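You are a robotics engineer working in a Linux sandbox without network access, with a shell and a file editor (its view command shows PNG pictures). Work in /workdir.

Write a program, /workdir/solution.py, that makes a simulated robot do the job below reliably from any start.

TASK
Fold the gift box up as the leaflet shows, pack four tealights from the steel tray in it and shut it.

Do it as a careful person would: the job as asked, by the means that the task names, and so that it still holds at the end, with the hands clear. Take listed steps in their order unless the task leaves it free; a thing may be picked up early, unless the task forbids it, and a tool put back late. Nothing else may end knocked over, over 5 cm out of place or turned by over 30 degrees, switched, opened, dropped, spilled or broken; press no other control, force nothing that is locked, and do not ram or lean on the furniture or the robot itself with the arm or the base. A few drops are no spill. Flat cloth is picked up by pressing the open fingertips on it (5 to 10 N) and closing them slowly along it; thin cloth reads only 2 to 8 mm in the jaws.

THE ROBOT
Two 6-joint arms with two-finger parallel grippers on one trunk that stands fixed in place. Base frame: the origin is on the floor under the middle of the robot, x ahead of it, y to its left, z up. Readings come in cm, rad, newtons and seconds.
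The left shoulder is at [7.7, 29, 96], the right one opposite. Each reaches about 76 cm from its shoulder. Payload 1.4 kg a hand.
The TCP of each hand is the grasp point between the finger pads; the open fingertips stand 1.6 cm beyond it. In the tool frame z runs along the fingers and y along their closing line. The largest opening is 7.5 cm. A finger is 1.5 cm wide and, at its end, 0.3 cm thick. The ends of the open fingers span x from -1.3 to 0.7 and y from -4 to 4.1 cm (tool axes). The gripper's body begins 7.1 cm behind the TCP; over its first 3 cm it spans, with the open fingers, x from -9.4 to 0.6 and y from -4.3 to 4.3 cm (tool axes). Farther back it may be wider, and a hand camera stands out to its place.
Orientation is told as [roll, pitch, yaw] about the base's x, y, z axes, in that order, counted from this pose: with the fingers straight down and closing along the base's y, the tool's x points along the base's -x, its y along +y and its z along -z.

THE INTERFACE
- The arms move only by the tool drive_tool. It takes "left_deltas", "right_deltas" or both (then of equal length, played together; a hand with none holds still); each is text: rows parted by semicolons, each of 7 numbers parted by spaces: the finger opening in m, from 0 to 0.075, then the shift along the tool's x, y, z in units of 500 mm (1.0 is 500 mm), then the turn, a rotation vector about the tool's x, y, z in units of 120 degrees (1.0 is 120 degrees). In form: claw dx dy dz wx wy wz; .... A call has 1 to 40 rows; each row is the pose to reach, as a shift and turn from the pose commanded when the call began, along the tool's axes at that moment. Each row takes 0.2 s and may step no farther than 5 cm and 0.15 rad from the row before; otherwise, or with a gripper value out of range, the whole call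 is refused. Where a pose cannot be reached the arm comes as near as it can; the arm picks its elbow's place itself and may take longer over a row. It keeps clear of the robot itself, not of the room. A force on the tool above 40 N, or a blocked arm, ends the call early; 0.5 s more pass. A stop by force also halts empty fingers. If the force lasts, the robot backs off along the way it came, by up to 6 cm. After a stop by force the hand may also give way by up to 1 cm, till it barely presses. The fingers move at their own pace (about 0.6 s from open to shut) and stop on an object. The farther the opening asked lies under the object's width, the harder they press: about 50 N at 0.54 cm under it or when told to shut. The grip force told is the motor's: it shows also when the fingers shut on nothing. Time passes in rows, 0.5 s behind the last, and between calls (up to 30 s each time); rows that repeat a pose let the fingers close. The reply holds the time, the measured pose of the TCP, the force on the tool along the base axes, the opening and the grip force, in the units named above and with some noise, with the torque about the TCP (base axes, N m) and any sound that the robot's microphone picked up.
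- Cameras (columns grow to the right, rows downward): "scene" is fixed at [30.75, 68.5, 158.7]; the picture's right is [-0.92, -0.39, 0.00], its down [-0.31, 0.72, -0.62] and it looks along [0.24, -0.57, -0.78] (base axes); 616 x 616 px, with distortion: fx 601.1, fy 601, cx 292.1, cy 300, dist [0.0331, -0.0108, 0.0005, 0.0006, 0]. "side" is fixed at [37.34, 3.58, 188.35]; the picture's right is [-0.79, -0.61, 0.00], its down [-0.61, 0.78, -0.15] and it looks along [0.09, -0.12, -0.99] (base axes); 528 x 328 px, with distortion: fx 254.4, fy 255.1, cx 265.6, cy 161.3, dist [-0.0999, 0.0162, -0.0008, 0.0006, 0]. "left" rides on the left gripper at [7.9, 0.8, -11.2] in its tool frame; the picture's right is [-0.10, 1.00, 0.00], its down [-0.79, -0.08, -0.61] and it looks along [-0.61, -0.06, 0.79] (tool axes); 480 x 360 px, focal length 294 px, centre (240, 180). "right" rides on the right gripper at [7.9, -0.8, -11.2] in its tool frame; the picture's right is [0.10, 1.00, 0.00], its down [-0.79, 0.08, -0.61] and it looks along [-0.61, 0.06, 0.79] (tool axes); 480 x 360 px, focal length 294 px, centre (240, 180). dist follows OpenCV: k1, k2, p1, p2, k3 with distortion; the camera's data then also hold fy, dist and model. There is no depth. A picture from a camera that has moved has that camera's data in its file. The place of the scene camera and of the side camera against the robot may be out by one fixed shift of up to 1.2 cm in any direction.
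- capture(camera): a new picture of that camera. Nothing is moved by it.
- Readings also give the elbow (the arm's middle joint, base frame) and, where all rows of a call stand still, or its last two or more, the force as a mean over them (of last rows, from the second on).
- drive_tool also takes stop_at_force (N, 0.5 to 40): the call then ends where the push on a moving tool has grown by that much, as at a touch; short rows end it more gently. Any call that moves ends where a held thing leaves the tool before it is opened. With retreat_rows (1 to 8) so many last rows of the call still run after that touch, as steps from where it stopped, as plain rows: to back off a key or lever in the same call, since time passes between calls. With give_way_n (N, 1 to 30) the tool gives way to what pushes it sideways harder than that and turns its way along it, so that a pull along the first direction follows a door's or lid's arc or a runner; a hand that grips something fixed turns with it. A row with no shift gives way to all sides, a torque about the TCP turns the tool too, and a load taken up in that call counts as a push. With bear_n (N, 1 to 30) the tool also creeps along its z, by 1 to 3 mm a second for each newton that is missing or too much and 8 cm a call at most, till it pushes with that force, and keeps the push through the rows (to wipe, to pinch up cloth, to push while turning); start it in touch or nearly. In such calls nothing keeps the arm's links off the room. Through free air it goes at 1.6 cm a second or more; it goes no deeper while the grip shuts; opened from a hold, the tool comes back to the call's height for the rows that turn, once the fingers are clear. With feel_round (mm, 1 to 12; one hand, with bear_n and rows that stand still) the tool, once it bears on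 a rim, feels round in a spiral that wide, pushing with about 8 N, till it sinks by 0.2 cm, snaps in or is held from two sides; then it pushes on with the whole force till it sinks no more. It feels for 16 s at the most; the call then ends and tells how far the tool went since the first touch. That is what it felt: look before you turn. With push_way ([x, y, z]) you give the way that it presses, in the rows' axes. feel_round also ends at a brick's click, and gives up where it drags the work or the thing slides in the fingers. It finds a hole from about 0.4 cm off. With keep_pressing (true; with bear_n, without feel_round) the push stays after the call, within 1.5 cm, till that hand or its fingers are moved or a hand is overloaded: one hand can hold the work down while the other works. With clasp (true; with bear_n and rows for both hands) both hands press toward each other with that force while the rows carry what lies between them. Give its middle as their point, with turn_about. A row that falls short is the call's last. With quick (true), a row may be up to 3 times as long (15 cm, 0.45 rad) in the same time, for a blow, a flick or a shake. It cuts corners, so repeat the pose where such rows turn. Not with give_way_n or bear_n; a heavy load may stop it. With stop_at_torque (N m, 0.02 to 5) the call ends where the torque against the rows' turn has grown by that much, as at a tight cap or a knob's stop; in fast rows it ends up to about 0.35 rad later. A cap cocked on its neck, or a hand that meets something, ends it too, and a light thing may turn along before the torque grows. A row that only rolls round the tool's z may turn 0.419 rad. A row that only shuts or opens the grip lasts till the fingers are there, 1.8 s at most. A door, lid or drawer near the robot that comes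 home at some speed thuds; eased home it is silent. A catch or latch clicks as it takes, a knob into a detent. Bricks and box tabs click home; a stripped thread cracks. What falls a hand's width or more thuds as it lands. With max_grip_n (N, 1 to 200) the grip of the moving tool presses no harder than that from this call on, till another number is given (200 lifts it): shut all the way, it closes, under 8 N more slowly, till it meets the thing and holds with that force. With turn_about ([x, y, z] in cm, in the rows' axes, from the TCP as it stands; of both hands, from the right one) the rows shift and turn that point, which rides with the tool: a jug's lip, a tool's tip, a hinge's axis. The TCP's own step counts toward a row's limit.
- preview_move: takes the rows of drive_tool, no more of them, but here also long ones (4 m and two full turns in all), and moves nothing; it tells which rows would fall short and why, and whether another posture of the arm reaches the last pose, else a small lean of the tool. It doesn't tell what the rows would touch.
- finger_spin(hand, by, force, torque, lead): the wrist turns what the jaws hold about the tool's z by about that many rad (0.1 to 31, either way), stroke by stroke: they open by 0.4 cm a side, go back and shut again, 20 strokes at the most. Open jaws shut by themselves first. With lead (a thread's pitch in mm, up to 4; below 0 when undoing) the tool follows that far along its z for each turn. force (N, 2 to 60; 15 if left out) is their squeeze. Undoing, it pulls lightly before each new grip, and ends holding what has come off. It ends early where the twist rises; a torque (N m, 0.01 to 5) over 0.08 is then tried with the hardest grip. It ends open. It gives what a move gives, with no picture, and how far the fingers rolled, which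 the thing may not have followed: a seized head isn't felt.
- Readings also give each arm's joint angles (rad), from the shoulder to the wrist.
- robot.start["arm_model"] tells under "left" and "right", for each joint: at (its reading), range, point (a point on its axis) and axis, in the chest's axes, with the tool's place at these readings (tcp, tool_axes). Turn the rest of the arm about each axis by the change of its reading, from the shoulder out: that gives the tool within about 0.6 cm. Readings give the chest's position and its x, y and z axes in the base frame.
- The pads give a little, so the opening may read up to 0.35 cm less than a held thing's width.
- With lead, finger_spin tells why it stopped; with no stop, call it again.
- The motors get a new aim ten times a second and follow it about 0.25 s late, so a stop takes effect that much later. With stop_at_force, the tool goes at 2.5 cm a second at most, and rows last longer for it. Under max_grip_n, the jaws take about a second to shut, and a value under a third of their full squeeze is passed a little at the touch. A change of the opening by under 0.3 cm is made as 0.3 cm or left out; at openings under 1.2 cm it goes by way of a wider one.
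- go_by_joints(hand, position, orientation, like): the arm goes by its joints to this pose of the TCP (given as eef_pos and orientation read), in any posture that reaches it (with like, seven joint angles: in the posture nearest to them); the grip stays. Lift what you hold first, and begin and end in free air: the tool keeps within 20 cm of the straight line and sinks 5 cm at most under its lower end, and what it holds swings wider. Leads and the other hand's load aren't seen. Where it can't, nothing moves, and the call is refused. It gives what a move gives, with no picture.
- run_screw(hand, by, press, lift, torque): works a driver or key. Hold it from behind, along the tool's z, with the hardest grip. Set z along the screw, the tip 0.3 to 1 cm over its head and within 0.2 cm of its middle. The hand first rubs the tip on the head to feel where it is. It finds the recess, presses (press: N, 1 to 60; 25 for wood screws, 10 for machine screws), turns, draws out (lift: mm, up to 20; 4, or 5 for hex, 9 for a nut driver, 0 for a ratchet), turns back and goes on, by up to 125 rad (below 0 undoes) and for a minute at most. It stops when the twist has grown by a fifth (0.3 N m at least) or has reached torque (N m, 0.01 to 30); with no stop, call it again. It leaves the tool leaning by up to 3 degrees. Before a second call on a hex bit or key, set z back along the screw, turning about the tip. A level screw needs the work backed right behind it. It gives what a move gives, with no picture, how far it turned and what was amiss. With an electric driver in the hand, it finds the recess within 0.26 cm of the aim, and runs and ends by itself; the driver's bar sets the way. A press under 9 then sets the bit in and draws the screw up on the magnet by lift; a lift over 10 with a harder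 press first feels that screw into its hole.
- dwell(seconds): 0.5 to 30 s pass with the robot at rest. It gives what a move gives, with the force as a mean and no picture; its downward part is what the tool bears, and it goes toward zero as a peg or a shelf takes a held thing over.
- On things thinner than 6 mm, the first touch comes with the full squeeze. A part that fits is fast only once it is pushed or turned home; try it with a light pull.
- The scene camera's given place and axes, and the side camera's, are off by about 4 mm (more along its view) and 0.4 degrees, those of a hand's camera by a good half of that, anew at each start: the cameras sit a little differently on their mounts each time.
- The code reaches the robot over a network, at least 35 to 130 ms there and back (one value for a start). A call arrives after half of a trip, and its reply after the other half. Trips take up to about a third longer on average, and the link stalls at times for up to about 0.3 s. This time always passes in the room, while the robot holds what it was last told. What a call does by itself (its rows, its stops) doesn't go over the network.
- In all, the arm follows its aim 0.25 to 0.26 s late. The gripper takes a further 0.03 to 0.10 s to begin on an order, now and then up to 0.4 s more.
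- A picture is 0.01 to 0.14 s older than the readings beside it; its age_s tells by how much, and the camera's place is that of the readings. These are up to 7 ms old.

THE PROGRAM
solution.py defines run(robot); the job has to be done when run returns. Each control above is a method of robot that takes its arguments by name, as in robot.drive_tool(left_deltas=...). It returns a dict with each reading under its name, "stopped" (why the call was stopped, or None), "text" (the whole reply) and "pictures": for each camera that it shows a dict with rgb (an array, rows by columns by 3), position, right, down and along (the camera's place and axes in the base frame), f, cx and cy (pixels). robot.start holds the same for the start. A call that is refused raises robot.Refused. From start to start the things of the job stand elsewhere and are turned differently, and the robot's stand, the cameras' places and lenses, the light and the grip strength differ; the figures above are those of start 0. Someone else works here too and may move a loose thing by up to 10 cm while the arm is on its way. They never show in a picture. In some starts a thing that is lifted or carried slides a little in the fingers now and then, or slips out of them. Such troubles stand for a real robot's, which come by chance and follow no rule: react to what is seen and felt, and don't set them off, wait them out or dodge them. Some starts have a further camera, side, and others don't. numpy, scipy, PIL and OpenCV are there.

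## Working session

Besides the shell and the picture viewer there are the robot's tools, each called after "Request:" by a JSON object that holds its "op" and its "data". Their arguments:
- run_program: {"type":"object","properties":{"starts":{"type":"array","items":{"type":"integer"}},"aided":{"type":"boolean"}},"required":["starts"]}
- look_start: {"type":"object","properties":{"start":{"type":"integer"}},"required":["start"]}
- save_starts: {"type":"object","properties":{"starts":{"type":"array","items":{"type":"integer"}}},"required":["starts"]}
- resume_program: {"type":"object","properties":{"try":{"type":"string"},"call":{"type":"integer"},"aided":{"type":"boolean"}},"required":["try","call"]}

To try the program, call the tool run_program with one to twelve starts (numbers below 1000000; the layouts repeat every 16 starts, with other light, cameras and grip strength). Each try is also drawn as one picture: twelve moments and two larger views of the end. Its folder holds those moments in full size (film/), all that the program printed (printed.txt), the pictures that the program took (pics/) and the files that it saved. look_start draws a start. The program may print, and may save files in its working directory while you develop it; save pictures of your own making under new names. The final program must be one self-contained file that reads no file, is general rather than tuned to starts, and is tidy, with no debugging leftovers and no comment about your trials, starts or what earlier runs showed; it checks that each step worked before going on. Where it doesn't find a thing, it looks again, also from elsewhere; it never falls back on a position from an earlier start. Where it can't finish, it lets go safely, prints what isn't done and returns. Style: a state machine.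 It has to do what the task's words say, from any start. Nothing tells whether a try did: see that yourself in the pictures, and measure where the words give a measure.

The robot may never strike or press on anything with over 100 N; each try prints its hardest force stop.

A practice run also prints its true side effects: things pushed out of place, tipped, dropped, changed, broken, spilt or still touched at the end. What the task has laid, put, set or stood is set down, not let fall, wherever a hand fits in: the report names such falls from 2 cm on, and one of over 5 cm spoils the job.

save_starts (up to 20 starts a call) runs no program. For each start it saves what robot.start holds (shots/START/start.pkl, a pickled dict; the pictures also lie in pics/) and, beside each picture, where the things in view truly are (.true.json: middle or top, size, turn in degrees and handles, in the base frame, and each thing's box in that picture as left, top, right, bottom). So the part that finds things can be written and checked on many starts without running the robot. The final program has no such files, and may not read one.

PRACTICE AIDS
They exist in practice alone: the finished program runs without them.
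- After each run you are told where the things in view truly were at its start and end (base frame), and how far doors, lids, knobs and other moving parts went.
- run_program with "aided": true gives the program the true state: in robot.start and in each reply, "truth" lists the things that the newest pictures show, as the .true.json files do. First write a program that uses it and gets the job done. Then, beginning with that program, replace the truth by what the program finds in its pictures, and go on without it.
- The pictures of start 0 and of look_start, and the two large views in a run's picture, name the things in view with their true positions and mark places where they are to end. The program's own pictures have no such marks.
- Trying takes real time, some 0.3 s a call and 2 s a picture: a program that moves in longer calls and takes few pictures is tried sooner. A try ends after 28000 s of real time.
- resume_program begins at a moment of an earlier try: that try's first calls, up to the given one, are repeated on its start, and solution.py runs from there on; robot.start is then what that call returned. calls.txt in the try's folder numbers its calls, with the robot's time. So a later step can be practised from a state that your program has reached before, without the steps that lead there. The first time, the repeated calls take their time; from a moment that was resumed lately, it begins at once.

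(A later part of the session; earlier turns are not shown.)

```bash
            self.settle(hand)
            folds = [fold for fold in (15, 40, 65, 90, 112, 134, end) if fold > angle + 5]
            self.trace(hand, *[[stop(fold - 10), stop(fold)] for fold in folds], [stop(end)])
            self.wait(2)
            self.move(hand, stop(end - 20), stop(115), stop(95), raised(stop(95), 9))
            self.look(hand)
        if belief.angles[hinge] < enough:
            raise Failed(f"the {hinge} does not stay in")

    # -- the double front wall

    # Pairs of the front wall's angle and the roll over its rim, as the three creases share them
    # when the inner wall is pushed near its end.
    ROLL_WAY = ((15, 10), (30, 14), (46, 20), (62, 28), (74, 38), (78, 55), (79, 75), (81, 95),
                (83, 113), (85, 130))

    def front_angles(self):
        angles = self.belief.angles
        return angles["front"], angles["rim"] + angles["inner"]

    def expect_front(self, *pairs):
        self.belief.guesses = [{"front": front, "rim": 0.5 * roll, "inner": 0.5 * roll} for front, roll in pairs]
        self.belief.loosen(5, "front ear+", "front ear-", "side+", "side-")
        self.belief.expect_shift(0.4, 1.5)

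    def sweep_stop(self, cut, front, roll):
        lean = np.interp(front + roll, (150, 200), (55, 30))
        return cut.stop(on_inner_wall(front, roll, 3.5), lean, OUTER, 7.5, 1.5 * heading(front + roll + 90), 1.5)

    def sweep_front(self, hand):
        """Kink the inner wall's end up, slide a finger under it and sweep the whole front up and over."""
        arm = self.arms[hand]
        cut = Section(arm, "rim")
        self.approach(hand, cut.stop((-1, 11)).tip, 7.5)
        self.look(hand)
        if sum(self.front_angles()) < 10:
            self.expect_front((0, 5))
            if not any(self.pinch(cut, RIM + INNER_WALL, 0.0, most=32, top=50) for _ in range(3)):
                raise Failed("the inner wall's edge slips off the finger")
            self.look(hand)
        cut.hinge = "front"

        def under(x, z, force=(0, 0), speed=1.0):
            return cut.stop((x, z), 55, OUTER, 7.5, force, speed)

        self.expect_front((47, 50), (47, 15), (0, 5), (25, 25), (70, 60), (55, 85))
        self.move(hand, under(-12.5, 5, speed=3), under(-11.5, 1.2, speed=1.5))
        self.settle(hand)
        self.move(hand, under(-11.5, 0.25, (0, -4)))
        self.trace(hand, [under(-9.5, 0.25, (2, -4))], [under(-8.4, 0.25, (2, -4))], limit=3)
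        self.trace(hand, *[[self.sweep_stop(cut, *pair)] for pair in self.ROLL_WAY[:-1]], limit=5)
        self.wait(3)
        self.move(hand, cut.stop(on_inner_wall(75, 75, 3.5), 45, OUTER, 7.5, speed=1.5),
                  cut.stop(on_inner_wall(55, 50, 3.5, 2), 45, OUTER, 7.5), cut.stop((-5, 14), gap=7.5))
        self.look(hand)

    def tuck_front(self, hand):
        """Roll the inner wall down with one finger while the other backs the front wall,
        then squeeze the two walls together at their feet, so that the tabs take."""
        cut = Section(self.arms[hand], "front")
        self.approach(hand, cut.stop((-5, 14)).tip, 5)
        self.look(hand)
        start = self.front_angles()

        def astride(front, roll, off=0.2, push=2.0):
            lean = np.interp(roll, (55, 80, 97, 113, 130), (50, 40, 30, 20, 12))
            point, outward = on_inner_wall(front, roll, 3.6, off), heading(front - 90)
            gap = ((point - [0, CARD / 2]) @ outward - CARD / 2) / (outward @ [cos(lean), sin(lean)])
            gap = np.clip(gap, 4.5 if roll < 95 else 3.3, 7.5)
            return cut.stop(point, lean, INNER, gap, push * heading(min(front + roll + 100, 265)), 1 if push else 2)

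        def at_foot(z, gap, force, lean=0, x=-0.1):
            return cut.stop((x, z), lean, OUTER, gap, force, 1)

        self.expect_front((90, 180), (53, 86), (70, 60), (50, 50), (70, 115), start)
        self.move(hand, astride(*start, 3, 0), astride(*start, 1, 0))
        self.settle(hand)
        self.trace(hand, *[[astride(*pair)] for pair in self.ROLL_WAY if pair[1] > min(start[1] + 5, 110)],
                   *[[at_foot(z, 3.3, (0, -2), 5, -0.3)] for z in (1.8, 0.9, 0.3, 0.2)], limit=6.5)
        for gap in (2.4, 1.8, 1.2, 0):
            self.move(hand, *[at_foot(0.35, gap, (1, -1))] * 2)
        self.trace(hand, *[[at_foot(0.35, 0, (2, 0), x=0.4)]] * 2, limit=6)
        self.move(hand, cut.stop((0.4, 1), gap=3, speed=1.5), cut.stop((0.4, 11), gap=3))
        self.look(hand)
EOF
cat > src/g_packing.py <<'EOF'

    # -- the lid

    def back_angles(self):
        angles = self.belief.angles
        return angles["back"], angles["lid"]

    def expect_back(self, *pairs):
        self.belief.guesses = [{"back": back, "lid": lid} for back, lid in pairs]
        self.belief.expect_shift(0.6, 2)

    def lid_section(self, hand):
        return Section(self.arms[hand], "back", samples=[(-8, 0), (-8, 30), (3, 30)])

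    def stop_front(self, hand):
        """Stand shut fingers before the front wall, so that the box cannot slide that way."""
        cut = Section(self.arms[hand], "front", samples=[(0, 18), (0, 35)])
        self.approach(hand, cut.stop((-3, 12), 10).tip, 0)
        self.look(hand)
        self.move(hand, cut.stop((-2.5, 8), 35), cut.stop((-2, 3), 35), cut.stop((-0.6, 3), 35, speed=1))
        self.holding.add(hand)
        return cut

    def lift_by_wing(self, hand):
        """Lift the lid by a wing, so that its end stays off the table."""
        belief = self.belief
        cut = min((Section(self.arms[hand], hinge, 24, [(0, 0)]) for hinge in ("wing+", "wing-")),
                  key=lambda cut: cut.awkwardness)

        def stop(lift, gap=0):
            wing = panel_poses(belief.box, {**belief.angles, "back": 0.8 * lift, "lid": 0.2 * lift})[cut.hinge]
            point = apply(wing, (side_of(cut.hinge) * (PANELS["wing+"].pivot[0] + 1.9), 24, CARD / 2))
            upright = cut.stop((0, 0), 90 - belief.angles[cut.hinge]).tip[:3, :3]
            return Stop(pose(rotation(belief.box[:3, 0] * np.radians(0.67 * lift)) @ upright, point), gap, speed=2)

        self.approach(hand, backed_off(stop(0), 9).tip, 4)
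        self.look(hand)
        self.expect_back((12, 0), (0, 0), (25, 3))
        self.move(hand, backed_off(stop(0, 4), 7), backed_off(stop(0, 4), 4), stop(0, 4))
        self.settle(hand)
        self.grip(hand, 0, 12)
        self.move(hand, *[stop(lift) for lift in (10, 20, 30, 40)])
        self.move(hand, stop(52), stop(65))
        self.wait(2)
        self.move(hand, *[stop(lift) for lift in (52, 40, 28)])
        self.grip(hand, 4, 12)
        self.move(hand, backed_off(stop(28, 4), 6))
        self.approach(hand, self.lid_section(hand).stop((-19, 19), 10).tip, 7.5)
        self.look(hand)

    def sweep_lid(self, hand):
        """Slide a finger under the lid's end and sweep the back wall upright."""
        cut = self.lid_section(hand)
        self.approach(hand, cut.stop((-19, 19), 10).tip, 7.5)
        self.look(hand)
        back, lid = self.back_angles()
        x, z = on_lid(back, lid, LID)
        low = max(0.5, z - 2.5)
        self.expect_back((45, 10), (back, lid), (30, 5), (55, 20), (60, 40))
        self.move(hand, *[cut.stop(point, 50, OUTER, 7.5, speed=speed) for point, speed in (
            ((x - 4, z + 7), 3), ((x - 2.5, low), 1.5), ((x + 2, low), 1.5))])
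        way = ((back + 10, 8, 50, 14.3), (max(back + 15, 35), 11, 50, 14), (55, 12, 50, 13.8),
               (75, 14, 48, 13.5), (88, 24, 45, 13.2), (90, 36, 42, 13))
        self.move(hand, *[cut.stop(on_lid(b, l, along), lean, OUTER, 7.5, 0.5 * heading(b + l + 90), 2)
                          for b, l, lean, along in way])
        self.wait(1.5)
        self.move(hand, cut.stop(on_lid(80, 22, 13), 45, OUTER, 7.5, speed=2),
                  cut.stop(on_lid(55, 15, 13.5), 48, OUTER, 7.5, speed=2),
                  cut.stop(on_lid(55, 15, 13.5) + [-11, 2], 50, OUTER, 7.5))
        self.look(hand)

    def close_lid(self, hand, front):
        """One hand, astride the back corner, brings the lid down. The other, which waits in the
        section `front`, folds the flap in and stays at the rim as a shoehorn for it."""
        belief, helper, cut = self.belief, front.arm.hand, self.lid_section(hand)

        def astride(back, lid, push=0.0, speed=1.5, off=0.0):
            lean = np.interp(back + lid, (65, 90, 120, 157, 180), (50, 42, 38, 34, 14))
            inward = heading(back + lid + 90)
            off += CARD / 2 + 0.35 * max(0, inward @ [cos(lean), sin(lean)])
            point = on_lid(back, lid, np.interp(back + lid, (157, 180), (6.3, 6.9)), off)
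            return cut.stop(point, lean, INNER, 7.5, push * inward, speed)

        def at_flap(lid, flap, offset, push=0.0, speed=1.2):
            x, z = on_panels([90, lid, flap], [WALL, LID, FLAP], 0)
            return front.stop(np.array([2 * HALF_LENGTH - x, z]) - offset, 18, force=(push, 0), speed=speed)

        def at_rim(x, z, push=0.0):
            return front.stop((x, z), 22, force=(push, 0), speed=0.8)

        back, lid = self.back_angles()
        upright = max(lid + 10, 25)
        self.parked.discard(hand)
        self.move(hand, cut.stop((-24, 14), 45, gap=7.5))
        self.expect_back((50, 50), (45, 15), (65, 55), (55, 30), (90, 90), (80, 75))
        self.move(hand, astride(back, lid, speed=2.5, off=3), astride(back, lid, off=0.5),
                  astride((back + 90) / 2, (lid + upright) / 2, 1), astride(90, upright, 1))
        self.move(hand, *[astride(90, fold, 2) for fold in np.linspace(upright, 67, 4)[1:]])
        self.settle(hand)
        self.move(helper, front.stop((-3, 3), 35), front.stop((-4, 8.5), 18))
        self.settle(helper)
        belief.guesses = [{"lid": fold} for fold in (64, 54, 74)]
        belief.expect_angle("back", 90, 1)
        belief.loosen(3, "flap")
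        self.look(helper)
        lid, flap = belief.angles["lid"], belief.angles["flap"]
        self.expect_back((90, 92), (50, 55), (80, 75), (65, 55), (90, 80), (45, 25))
        belief.expect_angle("flap", 70, 12)
        self.move(helper, at_flap(lid, flap, (1.3, 1.1)), at_flap(lid, flap, (0.3, 1.0), 1),
                  *[at_flap(lid, fold, (0.3, 1.0), 3) for fold in np.linspace(flap, 100, 4)[1:]])
        self.move_both({hand: [astride(90, 72, 4, 0.5)], helper: [at_flap(69, 103, (0.3, 1.0), 4, 0.8)]})
        self.move_both({hand: [astride(90, 79, 6, 0.5)], helper: [at_rim(1.3, 5.0, 4)]})
        self.move(hand, astride(90, 88, 13, 0.5))
        self.wait(1)
        self.move_both({hand: [astride(90, 90, 10, 0.5)], helper: [at_rim(0.4, 6.0), at_rim(-2.5, 6.2)]})
        self.wait(1.5)
        self.move(hand, astride(90, 90), astride(90, 90, off=2.5),
                  cut.stop((-3, 14), 25, gap=7.5), cut.stop((-16, 22), 15, gap=7.5))
        self.move(helper, front.stop((-5, 12), 18))
        self.holding.discard(helper)
        self.look(helper)

    def push_box(self, hand, distance):
        """Push the shut box to the robot's left, with two fingers on its wall."""
        belief = self.belief

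        def stop(travel, height, speed=2.5):
            yaw = azimuth(belief.box[:3, 1] * np.sign(belief.box[1, 1]))
            point = belief.box[:3, 3] + rz(yaw) @ [travel - HALF_LENGTH - 1.3, 0, height]
            return Stop(pose(attitude(yaw, 25), point), 7.5, speed=speed)

        self.approach(hand, stop(-3, 13).tip, 7.5)
        self.look(hand)
        goal = shift(*(stop(distance, 0).tip - stop(0, 0).tip)[:2, 3]) @ belief.box
        self.move(hand, stop(-2, 9), stop(-2, 2.8), stop(distance, 2.8, 1), stop(distance - 2, 2.8),
                  stop(distance - 3, 13))
        belief.expect_box(goal, 1.0, 4)
        self.look(hand)

    # -- the tray and the tealights

    def tealights(self, view, height=None):
        self.belief.see_fingertips(view)
        height = self.belief.table + WAX if height is None else height
        return view.find_tealights(self.belief.camera(view)[0], height)

    def locate_tray(self, hand, near):
        """Look at the tray from above, if need be from several sides."""
        arm = self.arms[hand]
        for aside in ((0, 0, 0), (0, 8, 0), (0, -8, 0), (-7, 0, 0)):
            self.approach(hand, arm.viewpoint(near + aside, 40), 0)
            view = self.view(hand)
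            self.belief.see_fingertips(view)
            middle = find_tray(view, self.belief.camera(view)[0], near, self.belief.table)
            if middle is not None:
                return middle
        raise Failed("the tray is not to be seen")

    def slide_tray(self, hand, middle, goal):
        """Press shut fingers on the tray's middle and draw it along."""
        arm, belief = self.arms[hand], self.belief
        turn = arm.reaching(max(middle, goal, key=arm.radius))[:3, :3]
        for _ in range(3):
            self.move(hand, Stop(pose(turn, middle) @ shift(1, 0, -13), 0))
            view = self.view(hand)
            seen = find_tray(view, belief.camera(view)[0], middle, belief.table)
            if seen is None:
                raise Failed("the tray is not where it was")
            moved, middle = np.linalg.norm(seen - middle) > 3, seen
            if not moved:
                break
        self.move(hand, Stop(pose(turn, middle) @ shift(z=-3.5)))
        self.settle(hand)
        along = (goal - middle) / np.linalg.norm(goal - middle)
        self.move(hand, Stop(pose(turn, middle), speed=1), Stop(pose(turn, middle), force=(0, 0, -7)))
        self.move(hand, Stop(pose(turn, goal), force=3 * along + (0, 0, -7), speed=1.5))
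        self.move(hand, Stop(arm.tip), Stop(arm.tip @ shift(z=-12)))
        return middle

    def holds_tealight(self, hand):
        arm = self.arms[hand]
        return arm.gap == 0 and 1.5 < arm.opening < 5.6 and arm.squeeze > 3

    def over(self, hand, point, height, gap, speed=2.5):
        return Stop(self.arms[hand].reaching(np.r_[point[:2], self.belief.table + height]), gap, speed=speed)

    def take_tealight(self, hand, light):
        for _ in range(3):
            self.move(hand, backed_off(self.over(hand, light, 1, 7), 11, 3.5))
            seen = self.tealights(self.view(hand))
            if not seen:
                raise Failed("the tealight is not where it was")
            nearest = min(seen, key=lambda point: np.linalg.norm(point - light))
            moved, light = np.linalg.norm(nearest - light) > 2.5, nearest
            if not moved:
                break
        self.move(hand, backed_off(self.over(hand, light, 1, 7), 2.8), self.over(hand, light, 0.8, 7, 1.2))
        self.settle(hand)
        self.grip(hand, 0, 12)
        if not self.holds_tealight(hand):
            raise Failed("the fingers have missed the tealight")

    def set_tealight(self, hand, place):
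        """Carry the tealight just over the walls and stand it at a place on the box's floor."""
        arm, belief, height = self.arms[hand], self.belief, 8.0
        self.move(hand, self.over(hand, arm.tip[:3, 3], height, 0),
                  self.over(hand, apply(belief.box, place), height, 0, 3), through=False)
        view = self.look(hand)
        offsets = [point - arm.tip[:3, 3] for point in self.tealights(view, arm.tip[2, 3] + 1.3)]
        offset = min(offsets + [np.full(3, 9.0)], key=np.linalg.norm)
        point = apply(belief.box, place) - offset * (np.linalg.norm(offset[:2]) < 2)
        self.move(hand, self.over(hand, point, 6.8, 0), self.over(hand, point, 3.4, 0), through=False)
        self.settle(hand)
        self.move(hand, self.over(hand, point, 0.55, 0, 1), through=False)
        if arm.tip[2, 3] > belief.table + 2.6:
            raise Failed("something is under the tealight")
        self.grip(hand, 6.2)
        self.move(hand, self.over(hand, point, 11, 6.2))
EOF
cat > src/h_job.py <<'EOF'


# ---------------------------------------------------------------- the state machine

SIDES, WINGS = ("side+", "side-"), ("wing+", "wing-")
PLACES = [np.array([x, y, WAX]) for y in (-2.7, 3.5) for x in (-3.1, 3.1)]  # in the box's frame
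TRAY_RADIUS = np.hypot(*TRAY_SIZE) / 2
VISITS = 12  # of one state, before the job is given up


class Job(Hands):
    """Each state is a method that does what the belief shows to be lacking, and returns the next."""

    def __init__(self, robot):
        super().__init__(robot)
        self.goal = self.front_hand = self.lid_hand = None
        self.tray = self.tray_home = None

    # -- helpers

    def survey(self, turn):
        """Look over the table with all cameras until two of them agree on the box."""
        belief = self.belief
        for x, y in ((42, 22), (46, 36), (36, 16)):
            for hand, sign in zip(HANDS, (1, -1)):
                self.rise(hand)
                self.parked.discard(hand)
                self.swing(hand, self.arms[hand].viewpoint(np.array([x, sign * y, belief.table]), 45))
            views = [self.view(name) for name in (*self.fixed_cameras, *HANDS)]
            belief.expect_box(belief.search(views, 36, turn), 1.5, 3)
            if sum(belief.see(view) for view in views) >= 2:
                return views
        raise Lost("the box is not to be seen")

    def recover(self, trouble):
        for hand in HANDS:
            if not self.holds_tealight(hand):
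                self.let_go(hand)
        self.belief.expect_shift(0.6, 2)
        place, self.work_place = self.work_place, None
        try:
            if isinstance(trouble, Lost):
                self.survey(32)
            if place is not None and not self.box_is_at(place):
                self.carry(place)
        finally:
            self.work_place = place

    def raise_side(self, hinges, hands):
        cut = min((Section(self.arms[hand], hinge, along) for hand in hands for hinge in hinges
                   for along in (-4, 0, 4)), key=lambda cut: cut.awkwardness + 0.05 * abs(cut.along))
        self.fold_up(cut, WALL, 80, end=156, foot=5.2)

    def hold_for_front(self):
        if self.lid_hand not in self.holding:
            arm = self.arms[self.front_hand]
            cut = Section(arm, "front")
            busy = [self.ear_stop(arm, "front ear" + tag, fold) for tag in "+-" for fold in (0, 90, 150)]
            busy += [cut.stop((-6, 3), -30), cut.stop((0, 1.5)), self.sweep_stop(cut, 83, 113)]
            self.hold_floor(self.lid_hand, [stop.tip for stop in busy])

    def lights_in_box(self):
        """The tealights that show when the right hand looks into the box, in the box's frame."""
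        self.approach("right", self.arms["right"].viewpoint(self.belief.box[:3, 3], 35), 7)
        view = self.look("right")
        return [apply(inverse(self.belief.box), point) for point in self.tealights(view)]

    def spare_tealight(self):
        """One that stands outside the box: in the tray, or wherever it has got to."""
        box = self.belief.box
        for point in (self.tray, self.tray + (0, 12, 0), (self.tray + box[:3, 3]) / 2, box[:3, 3] - (0, 10, 0),
                      self.tray - (10, 0, 0), self.tray + (8, 0, 0)):
            self.approach("right", self.arms["right"].viewpoint(point, 36), 7)
            lights = [light for light in self.tealights(self.view("right"))
                      if np.abs(apply(inverse(box), light)[:2]).max() > HALF_LENGTH]
            if lights:
                return min(lights, key=self.arms["right"].radius)
        raise Failed("no more tealights are to be seen")

    def lid_is_shut(self):
        back, lid = self.back_angles()
        return back > 80 and back + lid > 173

    # -- states

    def find_things(self):
        belief = self.belief
        views = self.survey(180)
        lights = [light for view in views for light in view.find_tealights(belief.camera(view)[0], belief.table + WAX)]
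        self.tray = np.median(lights, 0) if lights else belief.box[:3, 3] * (1, 0, 1) - (0, 22, 0)
        # The box is worked on between the arms, its lid to one side, no farther out than the blank lay.
        lid_right = belief.box[1, 1] < 0
        self.front_hand, self.lid_hand = HANDS if lid_right else HANDS[::-1]
        farthest = max(apply(belief.box, panel.corners)[:, 0].max() for panel in PANELS.values())
        self.goal = pose(rz(180 * lid_right), (min(41, farthest - 11.7), 4.5 if lid_right else -4.5, belief.table))
        return self.move_tray_aside

    def move_tray_aside(self):
        self.tray = self.locate_tray("right", self.tray)
        if self.tray[1] < -42.5:
            return self.raise_first_side
        aside = np.array([np.clip(self.tray[0], 34, 45), -45, self.tray[2]])
        start = self.slide_tray("right", self.tray, aside)
        self.tray = aside
        if self.tray_home is None:
            self.tray_home = start
        return self.move_tray_aside

    def raise_first_side(self):
        angles = self.belief.angles
        self.raise_side([hinge for hinge in SIDES if angles[hinge] > 8] or SIDES, HANDS)
        return self.bring_box

    def bring_box(self):
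        if not self.box_is_at(self.goal):
            self.carry(self.goal)
            return self.bring_box
        self.work_place = self.goal
        return self.raise_second_side

    def raise_second_side(self):
        for hinge in SIDES:
            if self.belief.angles[hinge] < 77:
                self.raise_side([hinge], [self.front_hand])
        return self.fold_front_ears

    def fold_front_ears(self):
        self.hold_for_front()
        for tag in "+-":
            if self.belief.angles["front ear" + tag] < 70:
                self.fold_ear(self.front_hand, "front ear" + tag, 70)
        for hinge in SIDES:
            if self.belief.angles[hinge] < 78:
                self.right_wall(self.front_hand, hinge)
                return self.fold_front_ears
        return self.raise_front_wall

    def raise_front_wall(self):
        if self.front_angles()[0] > 25:
            return self.roll_front_wall
        self.hold_for_front()
        self.sweep_front(self.front_hand)
        return self.raise_front_wall

    def roll_front_wall(self):
        front, roll = self.front_angles()
        if front > 82 and roll > 165:
            return self.fold_back_ears
        self.hold_for_front()
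        self.tuck_front(self.front_hand)
        return self.roll_front_wall

    def fold_back_ears(self):
        self.holding.discard(self.lid_hand)
        self.hold_front(self.front_hand)
        for tag in "+-":
            if self.belief.angles["back ear" + tag] < 76:
                self.fold_ear(self.lid_hand, "back ear" + tag, 76)
        self.let_go(self.front_hand)
        return self.raise_wings

    def raise_wings(self):
        for hinge in WINGS:
            if self.belief.angles[hinge] < 86:
                self.fold_up(Section(self.arms[self.lid_hand], hinge, 22.5), WING, 86, end=160, seconds=4)
        return self.raise_flap

    def raise_flap(self):
        # Only the spring of this crease keeps the lid shut, so it is not laid over.
        self.fold_up(Section(self.arms[self.lid_hand], "flap"), FLAP, 44)
        return self.pack

    def pack(self):
        if not self.holds_tealight("right"):
            lights = [p for p in self.lights_in_box() if np.abs(p[:2]).max() < HALF_LENGTH]
            if len(lights) >= 4:
                return self.raise_lid
            rooms = [min([np.linalg.norm(p - place) for p in lights] + [5.6]) for place in PLACES]
            self.place = PLACES[int(np.argmax(rooms))]
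            self.take_tealight("right", self.spare_tealight())
        self.set_tealight("right", self.place)
        return self.pack

    def raise_lid(self):
        back, lid = self.back_angles()
        if back > 33:
            return self.shut_lid
        if self.front_hand not in self.holding:
            self.front_stop = self.stop_front(self.front_hand)
        if on_lid(back, lid, LID)[1] < 1.5:
            self.lift_by_wing(self.lid_hand)
        else:
            self.sweep_lid(self.lid_hand)
        return self.raise_lid

    def shut_lid(self):
        if self.lid_is_shut():
            return self.make_room
        if self.front_hand not in self.holding:
            self.front_stop = self.stop_front(self.front_hand)
            self.approach(self.lid_hand, self.lid_section(self.lid_hand).stop((-21, 22), 15).tip, 7.5)
            self.look(self.lid_hand)
        self.close_lid(self.lid_hand, self.front_stop)
        return self.shut_lid

    def make_room(self):
        self.work_place = None
        if self.tray_home is None:
            return self.check
        lack = self.tray_home[1] + TRAY_RADIUS + HALF_LENGTH - self.belief.box[1, 3]
        if lack < 0:
            return self.return_tray
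        self.push_box("right", lack + 2)
        return self.make_room

    def return_tray(self):
        self.tray = self.locate_tray("right", self.tray)
        if np.linalg.norm(self.tray - self.tray_home) < 2.5:
            return self.check
        self.slide_tray("right", self.tray, self.tray_home)
        self.tray = self.tray_home
        return self.return_tray

    def check(self):
        for hand in HANDS:
            self.park(hand)
        return None


def run(robot):
    job = Job(robot)
    state, trouble, visits = job.find_things, None, Counter()
    while state is not None:
        visits[state] += 1
        if visits[state] > VISITS:
            print(f"Not done: {state.__name__.replace('_', ' ')} and what follows ({trouble}).")
            return
        try:
            if trouble is not None:
                job.recover(trouble)
            state, trouble = state(), None
        except (Failed, robot.Refused) as error:
            trouble = error
    print("Done.")
EOF
python3 - <<'EOF'
import glob
exec(''.join(open(f).read() for f in sorted(glob.glob('/workdir/src/*.py'))))
print(attitude(90)[0,1], attitude(-90)[0,1], attitude(0,30)[:,2], attitude(0,30,90)[:,2], attitude(0)[:,0])
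def leaning(yaw,toward,lean): return rz(toward)@ry(lean)@rz(-toward)@rz(yaw)@FINGERS_DOWN
print(np.abs(leaning(40,110,22)-attitude(40,22,110+180-40)).max())
print(on_lid(40,20,10), [0,0.13]+4.77*heading(40)+10*heading(60)+0.13*heading(-30))
EOF
```

```text
-1.0 1.0 [ 0.5        0.        -0.8660254] [ 3.06161700e-17  5.00000000e-01 -8.66025404e-01] [-1.  0.  0.]
2.220446049250313e-16
[-8.7666153  11.79135094] [-8.7666153  11.79135094]
```

```bash
cd /workdir; ls; wc -l src/*.py; cat src/a_geometry.py src/b_box.py
```

```text
__pycache__
cam.py
dev.py
ex.py
lib.py
mont.py
old
pics
runs
shots
solution.py
src
start0
t_search.py
v
vis.py
  173 src/a_geometry.py
  120 src/b_box.py
  202 src/c_pictures.py
  243 src/d_belief.py
  285 src/e_arms.py
  397 src/f_folding.py
  218 src/g_packing.py
  244 src/h_job.py
 1882 total
"""Fold a mailer box from its flat blank, pack four tealights in it and shut it.

A model of the card is fitted to the pictures before and after each deed. The state machine
at the end of the file goes on only when that fit shows that the deed has worked.
"""
import re
from collections import Counter
from itertools import product

import cv2
import numpy as np
from scipy import ndimage
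from scipy.spatial.transform import Rotation

# ---------------------------------------------------------------- geometry
# Lengths are in cm, forces in N; angles are in degrees unless they are joint angles.

HANDS = ("left", "right")
FINGERS_DOWN = np.diag([-1.0, 1.0, -1.0])


class Failed(Exception):
    """A step that cannot be finished."""


class Lost(Failed):
    """A picture in which the box is not recognised."""


def rotation(vector):
    return cv2.Rodrigues(np.asarray(vector, float))[0]


def rotation_vector(matrix):
    return Rotation.from_matrix(matrix).as_rotvec()


def rx(degrees):
    return rotation([np.radians(degrees), 0, 0])


def ry(degrees):
    return rotation([0, np.radians(degrees), 0])


def rz(degrees):
    return rotation([0, 0, np.radians(degrees)])


def sin(degrees):
    return np.sin(np.radians(degrees))


def cos(degrees):
    return np.cos(np.radians(degrees))


def wrap(degrees):
    return (degrees + 180) % 360 - 180


def azimuth(vector):
    return np.degrees(np.arctan2(vector[1], vector[0]))


def pose(turn=None, place=(0, 0, 0)):
    m = np.eye(4)
    if turn is not None:
        m[:3, :3] = turn
    m[:3, 3] = place
    return m


def shift(x=0.0, y=0.0, z=0.0):
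    return pose(place=(x, y, z))


def inverse(m):
    return pose(m[:3, :3].T, -m[:3, :3].T @ m[:3, 3])


def apply(m, points):
    return np.asarray(points, float) @ m[:3, :3].T + m[:3, 3]


def turn_about(vector, point):
    r = rotation(vector)
    return pose(r, point - r @ point)


def between(a, b, share):
    turn = rotation(share * rotation_vector(a[:3, :3].T @ b[:3, :3]))
    return pose(a[:3, :3] @ turn, a[:3, 3] + share * (b[:3, 3] - a[:3, 3]))


def apart(a, b):
    """Distance and angle (rad) between two poses."""
    return (np.linalg.norm(b[:3, 3] - a[:3, 3]),
            np.linalg.norm(rotation_vector(a[:3, :3].T @ b[:3, :3])))


def twists_at(axes, point):
    """Unit shifts along three axes (columns) and unit turns about them, through a point."""
    return np.block([[axes.T, np.zeros((3, 3))], [np.cross(point, axes.T), axes.T]])


def attitude(yaw, lean=0.0, toward=0.0):
    """Tool axes. The fingers' sloping sides face `yaw` and the camera sits opposite;
    the fingers point `lean` off the vertical, toward `yaw` + `toward`."""
    return rz(yaw + toward) @ ry(-lean) @ rz(-toward) @ FINGERS_DOWN


# ---------------------------------------------------------------- arm kinematics

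JOINTS = [0, 1, 3, 4, 5, 6]
TIP = shift(z=1.6)  # the fingertips, seen from the TCP


class Chain:
    """Kinematics of one arm, up to the point between its fingertips."""

    def __init__(self, model, chest):
        self.zero = np.array(model["at"])[JOINTS]
        self.limits = np.array(model["range"])[JOINTS]
        self.points = apply(chest, np.array(model["point"])[JOINTS])
        axes = np.array(model["axis"])[JOINTS] @ chest[:3, :3].T
        self.axes = axes / np.linalg.norm(axes, axis=1)[:, None]
        tool = Rotation.from_matrix(np.array(model["tool_axes"]).T).as_matrix()
        self.home = chest @ pose(tool, model["tcp"]) @ TIP

    def forward(self, q):
        """The tip's pose, and a point on each joint's axis with that axis."""
        m, points, axes = np.eye(4), np.empty((6, 3)), np.empty((6, 3))
        for i in range(6):
            points[i] = m[:3, :3] @ self.points[i] + m[:3, 3]
            axes[i] = m[:3, :3] @ self.axes[i]
            m = m @ turn_about(self.axes[i] * (q[i] - self.zero[i]), self.points[i])
        return m @ self.home, points, axes

    def tip(self, q):
        return self.forward(q)[0]

    def jacobian(self, q):
        m, points, axes = self.forward(q)
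        return np.vstack([np.cross(axes, m[:3, 3] - points).T, axes.T])

    def guess(self, goal):
        offset = goal[:3, 3] - self.points[0]
        bearing = np.arctan2(offset[1], offset[0])
        fin = np.arctan2(-goal[1, 0], -goal[0, 0])
        roll = np.radians(wrap(np.degrees(fin - bearing)))
        return np.array([bearing, 0.7, 1.5, 0.9, 1.57, np.clip(roll, -2, 2)]) * [
            np.sign(self.axes[0][2]), 1, 1, 1, 1, -np.sign(self.axes[0][2])]

    def solve(self, goal, q, low, high):
        """Joint angles for a tip pose; at a joint's limit the place counts before the attitude."""
        weight = np.array([1, 1, 1, 4, 4, 4.0])
        q = np.clip(q, low, high)
        for _ in range(40):
            m, points, axes = self.forward(q)
            turn = cv2.Rodrigues(goal[:3, :3] @ m[:3, :3].T)[0].ravel()
            error = np.r_[goal[:3, 3] - m[:3, 3], turn] * weight
            jac = np.vstack([np.cross(axes, m[:3, 3] - points).T, axes.T]) * weight[:, None]
            for _ in range(2):
                step = np.linalg.solve(jac.T @ jac + 0.05 * np.eye(6), jac.T @ error)
                held = ((q <= low) & (step < 0)) | ((q >= high) & (step > 0))
                if not held.any():
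                    break
                jac[:, held] = 0
            if np.abs(step).max() < 2e-4:
                break
            q = np.clip(q + step * min(1, 0.3 / np.abs(step).max()), low, high)
        return q


# ---------------------------------------------------------------- the box's cut
# Box frame: origin under the middle of the floor, y toward the lid, z up.
# Panels of the +x side end in "+", their mirror images in "-".

CARD = 0.26
HALF_WIDTH, HALF_LENGTH, EAR_CREASE = 8.15, 8.65, 8.32
WALL, RIM, INNER_WALL, LID, FLAP, WING = 4.77, 0.68, 4.68, 16.3, 3.83, 4.01


class Panel:
    """A convex piece of card, hinged on its parent; the outline lies in the flat blank."""

    def __init__(self, parent, pivot, axis, outline):
        self.parent = parent
        self.pivot = np.array([*pivot, CARD / 2])
        self.axis = np.array([*axis, 0.0])
        outline = np.array(outline, float)
        self.corners = np.c_[outline, np.zeros(len(outline))]
        sides = np.roll(outline, -1, 0) - outline
        outward = np.c_[sides[:, 1], -sides[:, 0], np.zeros(len(sides))]
        self.normals = np.vstack([outward, [0, 0, 1], [0, 0, -1]])
        self.levels = np.r_[(outward[:, :2] * outline).sum(1), CARD, 0]
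        samples, tangents = [], []
        for corner, side in zip(outline, sides):
            length = np.linalg.norm(side)
            count = max(1, int(length / 0.55))
            samples += [[*(corner + side * (i + 0.5) / count), 0] for i in range(count)]
            tangents += [[*(side / length), 0]] * count
        self.samples, self.tangents = np.array(samples), np.array(tangents)


def cut_blank():
    def mirror(outline):
        return [(-x, y) for x, y in outline][::-1]

    def whole(half):
        return half + mirror(half)

    panels = {
        "floor": Panel(None, (0, 0), (1, 0), whole([(8.15, -8.65), (8.15, 8.65)])),
        "front": Panel("floor", (0, -8.65), (-1, 0), whole([(8.2, -13.42), (8.2, -8.65)])),
        "rim": Panel("front", (0, -13.42), (-1, 0), whole([(7.9, -14.1), (8.1, -13.42)])),
        "inner": Panel("rim", (0, -14.1), (-1, 0), whole([(7.55, -18.78), (7.85, -14.1)])),
        "back": Panel("floor", (0, 8.65), (1, 0), whole([(8.15, 8.65), (8.15, 13.42)])),
        "lid": Panel("back", (0, 13.42), (1, 0), whole([(7.65, 13.42), (7.65, 29.72)])),
        "flap": Panel("lid", (0, 29.72), (1, 0), whole([(7.1, 29.72), (6.0, 33.55)])),
    }
    for s, tag in ((1, "+"), (-1, "-")):
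        sided = list if s > 0 else mirror
        panels["side" + tag] = Panel("floor", (8.15 * s, 0), (0, -s), sided(
            [(8.15, -8.32), (12.9, -8.32), (12.9, 8.32), (8.15, 8.32)]))
        panels["front ear" + tag] = Panel("side" + tag, (0, -8.32), (-1, 0), sided(
            [(8.4, -14.3), (11.65, -14.3), (12.7, -12.3), (12.7, -8.32), (8.4, -8.32)]))
        panels["back ear" + tag] = Panel("side" + tag, (0, 8.32), (1, 0), sided(
            [(8.45, 8.32), (12.72, 8.32), (12.72, 11.9), (11.66, 13.78), (8.45, 13.78)]))
        panels["wing" + tag] = Panel("lid", (7.65 * s, 0), (0, -s), sided(
            [(7.65, 13.9), (8.95, 14.5), (10.0, 15.6), (10.85, 16.8), (11.66, 18.3),
             (11.66, 27.4), (7.65, 28.8)]))
    return panels


PANELS = cut_blank()
NAMES = list(PANELS)
HINGES = NAMES[1:]


def hangs_on(name, hinge):
    while name is not None and name != hinge:
        name = PANELS[name].parent
    return name is not None


MOVES_WITH = np.array([[hangs_on(name, hinge) for hinge in HINGES] for name in NAMES], float)


def panel_poses(box, angles):
    poses = {}
    for name, panel in PANELS.items():
        if panel.parent is None:
            poses[name] = box
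        else:
            fold = turn_about(panel.axis * np.radians(angles.get(name, 0.0)), panel.pivot)
            poses[name] = poses[panel.parent] @ fold
    return poses


def first_hits(poses, origin, directions):
    """For each ray the index of the first panel that it meets (or -1), and how far off."""
    depth, index = np.full(len(directions), 1e9), np.full(len(directions), -1)
    for i, (name, panel) in enumerate(PANELS.items()):
        local = inverse(poses[name])
        rate = directions @ local[:3, :3].T @ panel.normals.T
        rate[np.abs(rate) < 1e-9] = 1e-9
        crossing = (panel.levels - panel.normals @ apply(local, origin)) / rate
        enters = np.where(rate < 0, crossing, 0).max(1)
        leaves = np.where(rate > 0, crossing, 1e9).min(1)
        nearer = (enters < leaves) & (enters < depth)
        depth[nearer], index[nearer] = enters[nearer], i
    return index, depth


def heading(degrees):
    """In the upright plane across a crease (x inward, z up): where a panel folded so far points."""
    return np.array([-cos(degrees), sin(degrees)])


def on_panels(folds, lengths, off=CARD / 2):
    """In that plane: the end of a row of panels, moved `off` the last one's outer face."""
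    total = np.cumsum(folds)
    return [0, CARD / 2] + heading(total) @ lengths + off * heading(total[-1] - 90)


def on_inner_wall(front, roll, along, off=CARD / 2):
    return on_panels([front, 0.55 * roll, 0.45 * roll], [WALL, RIM, along], off)


def on_lid(back, lid, along, off=CARD / 2):
    return on_panels([back, lid], [WALL, along], off)
```

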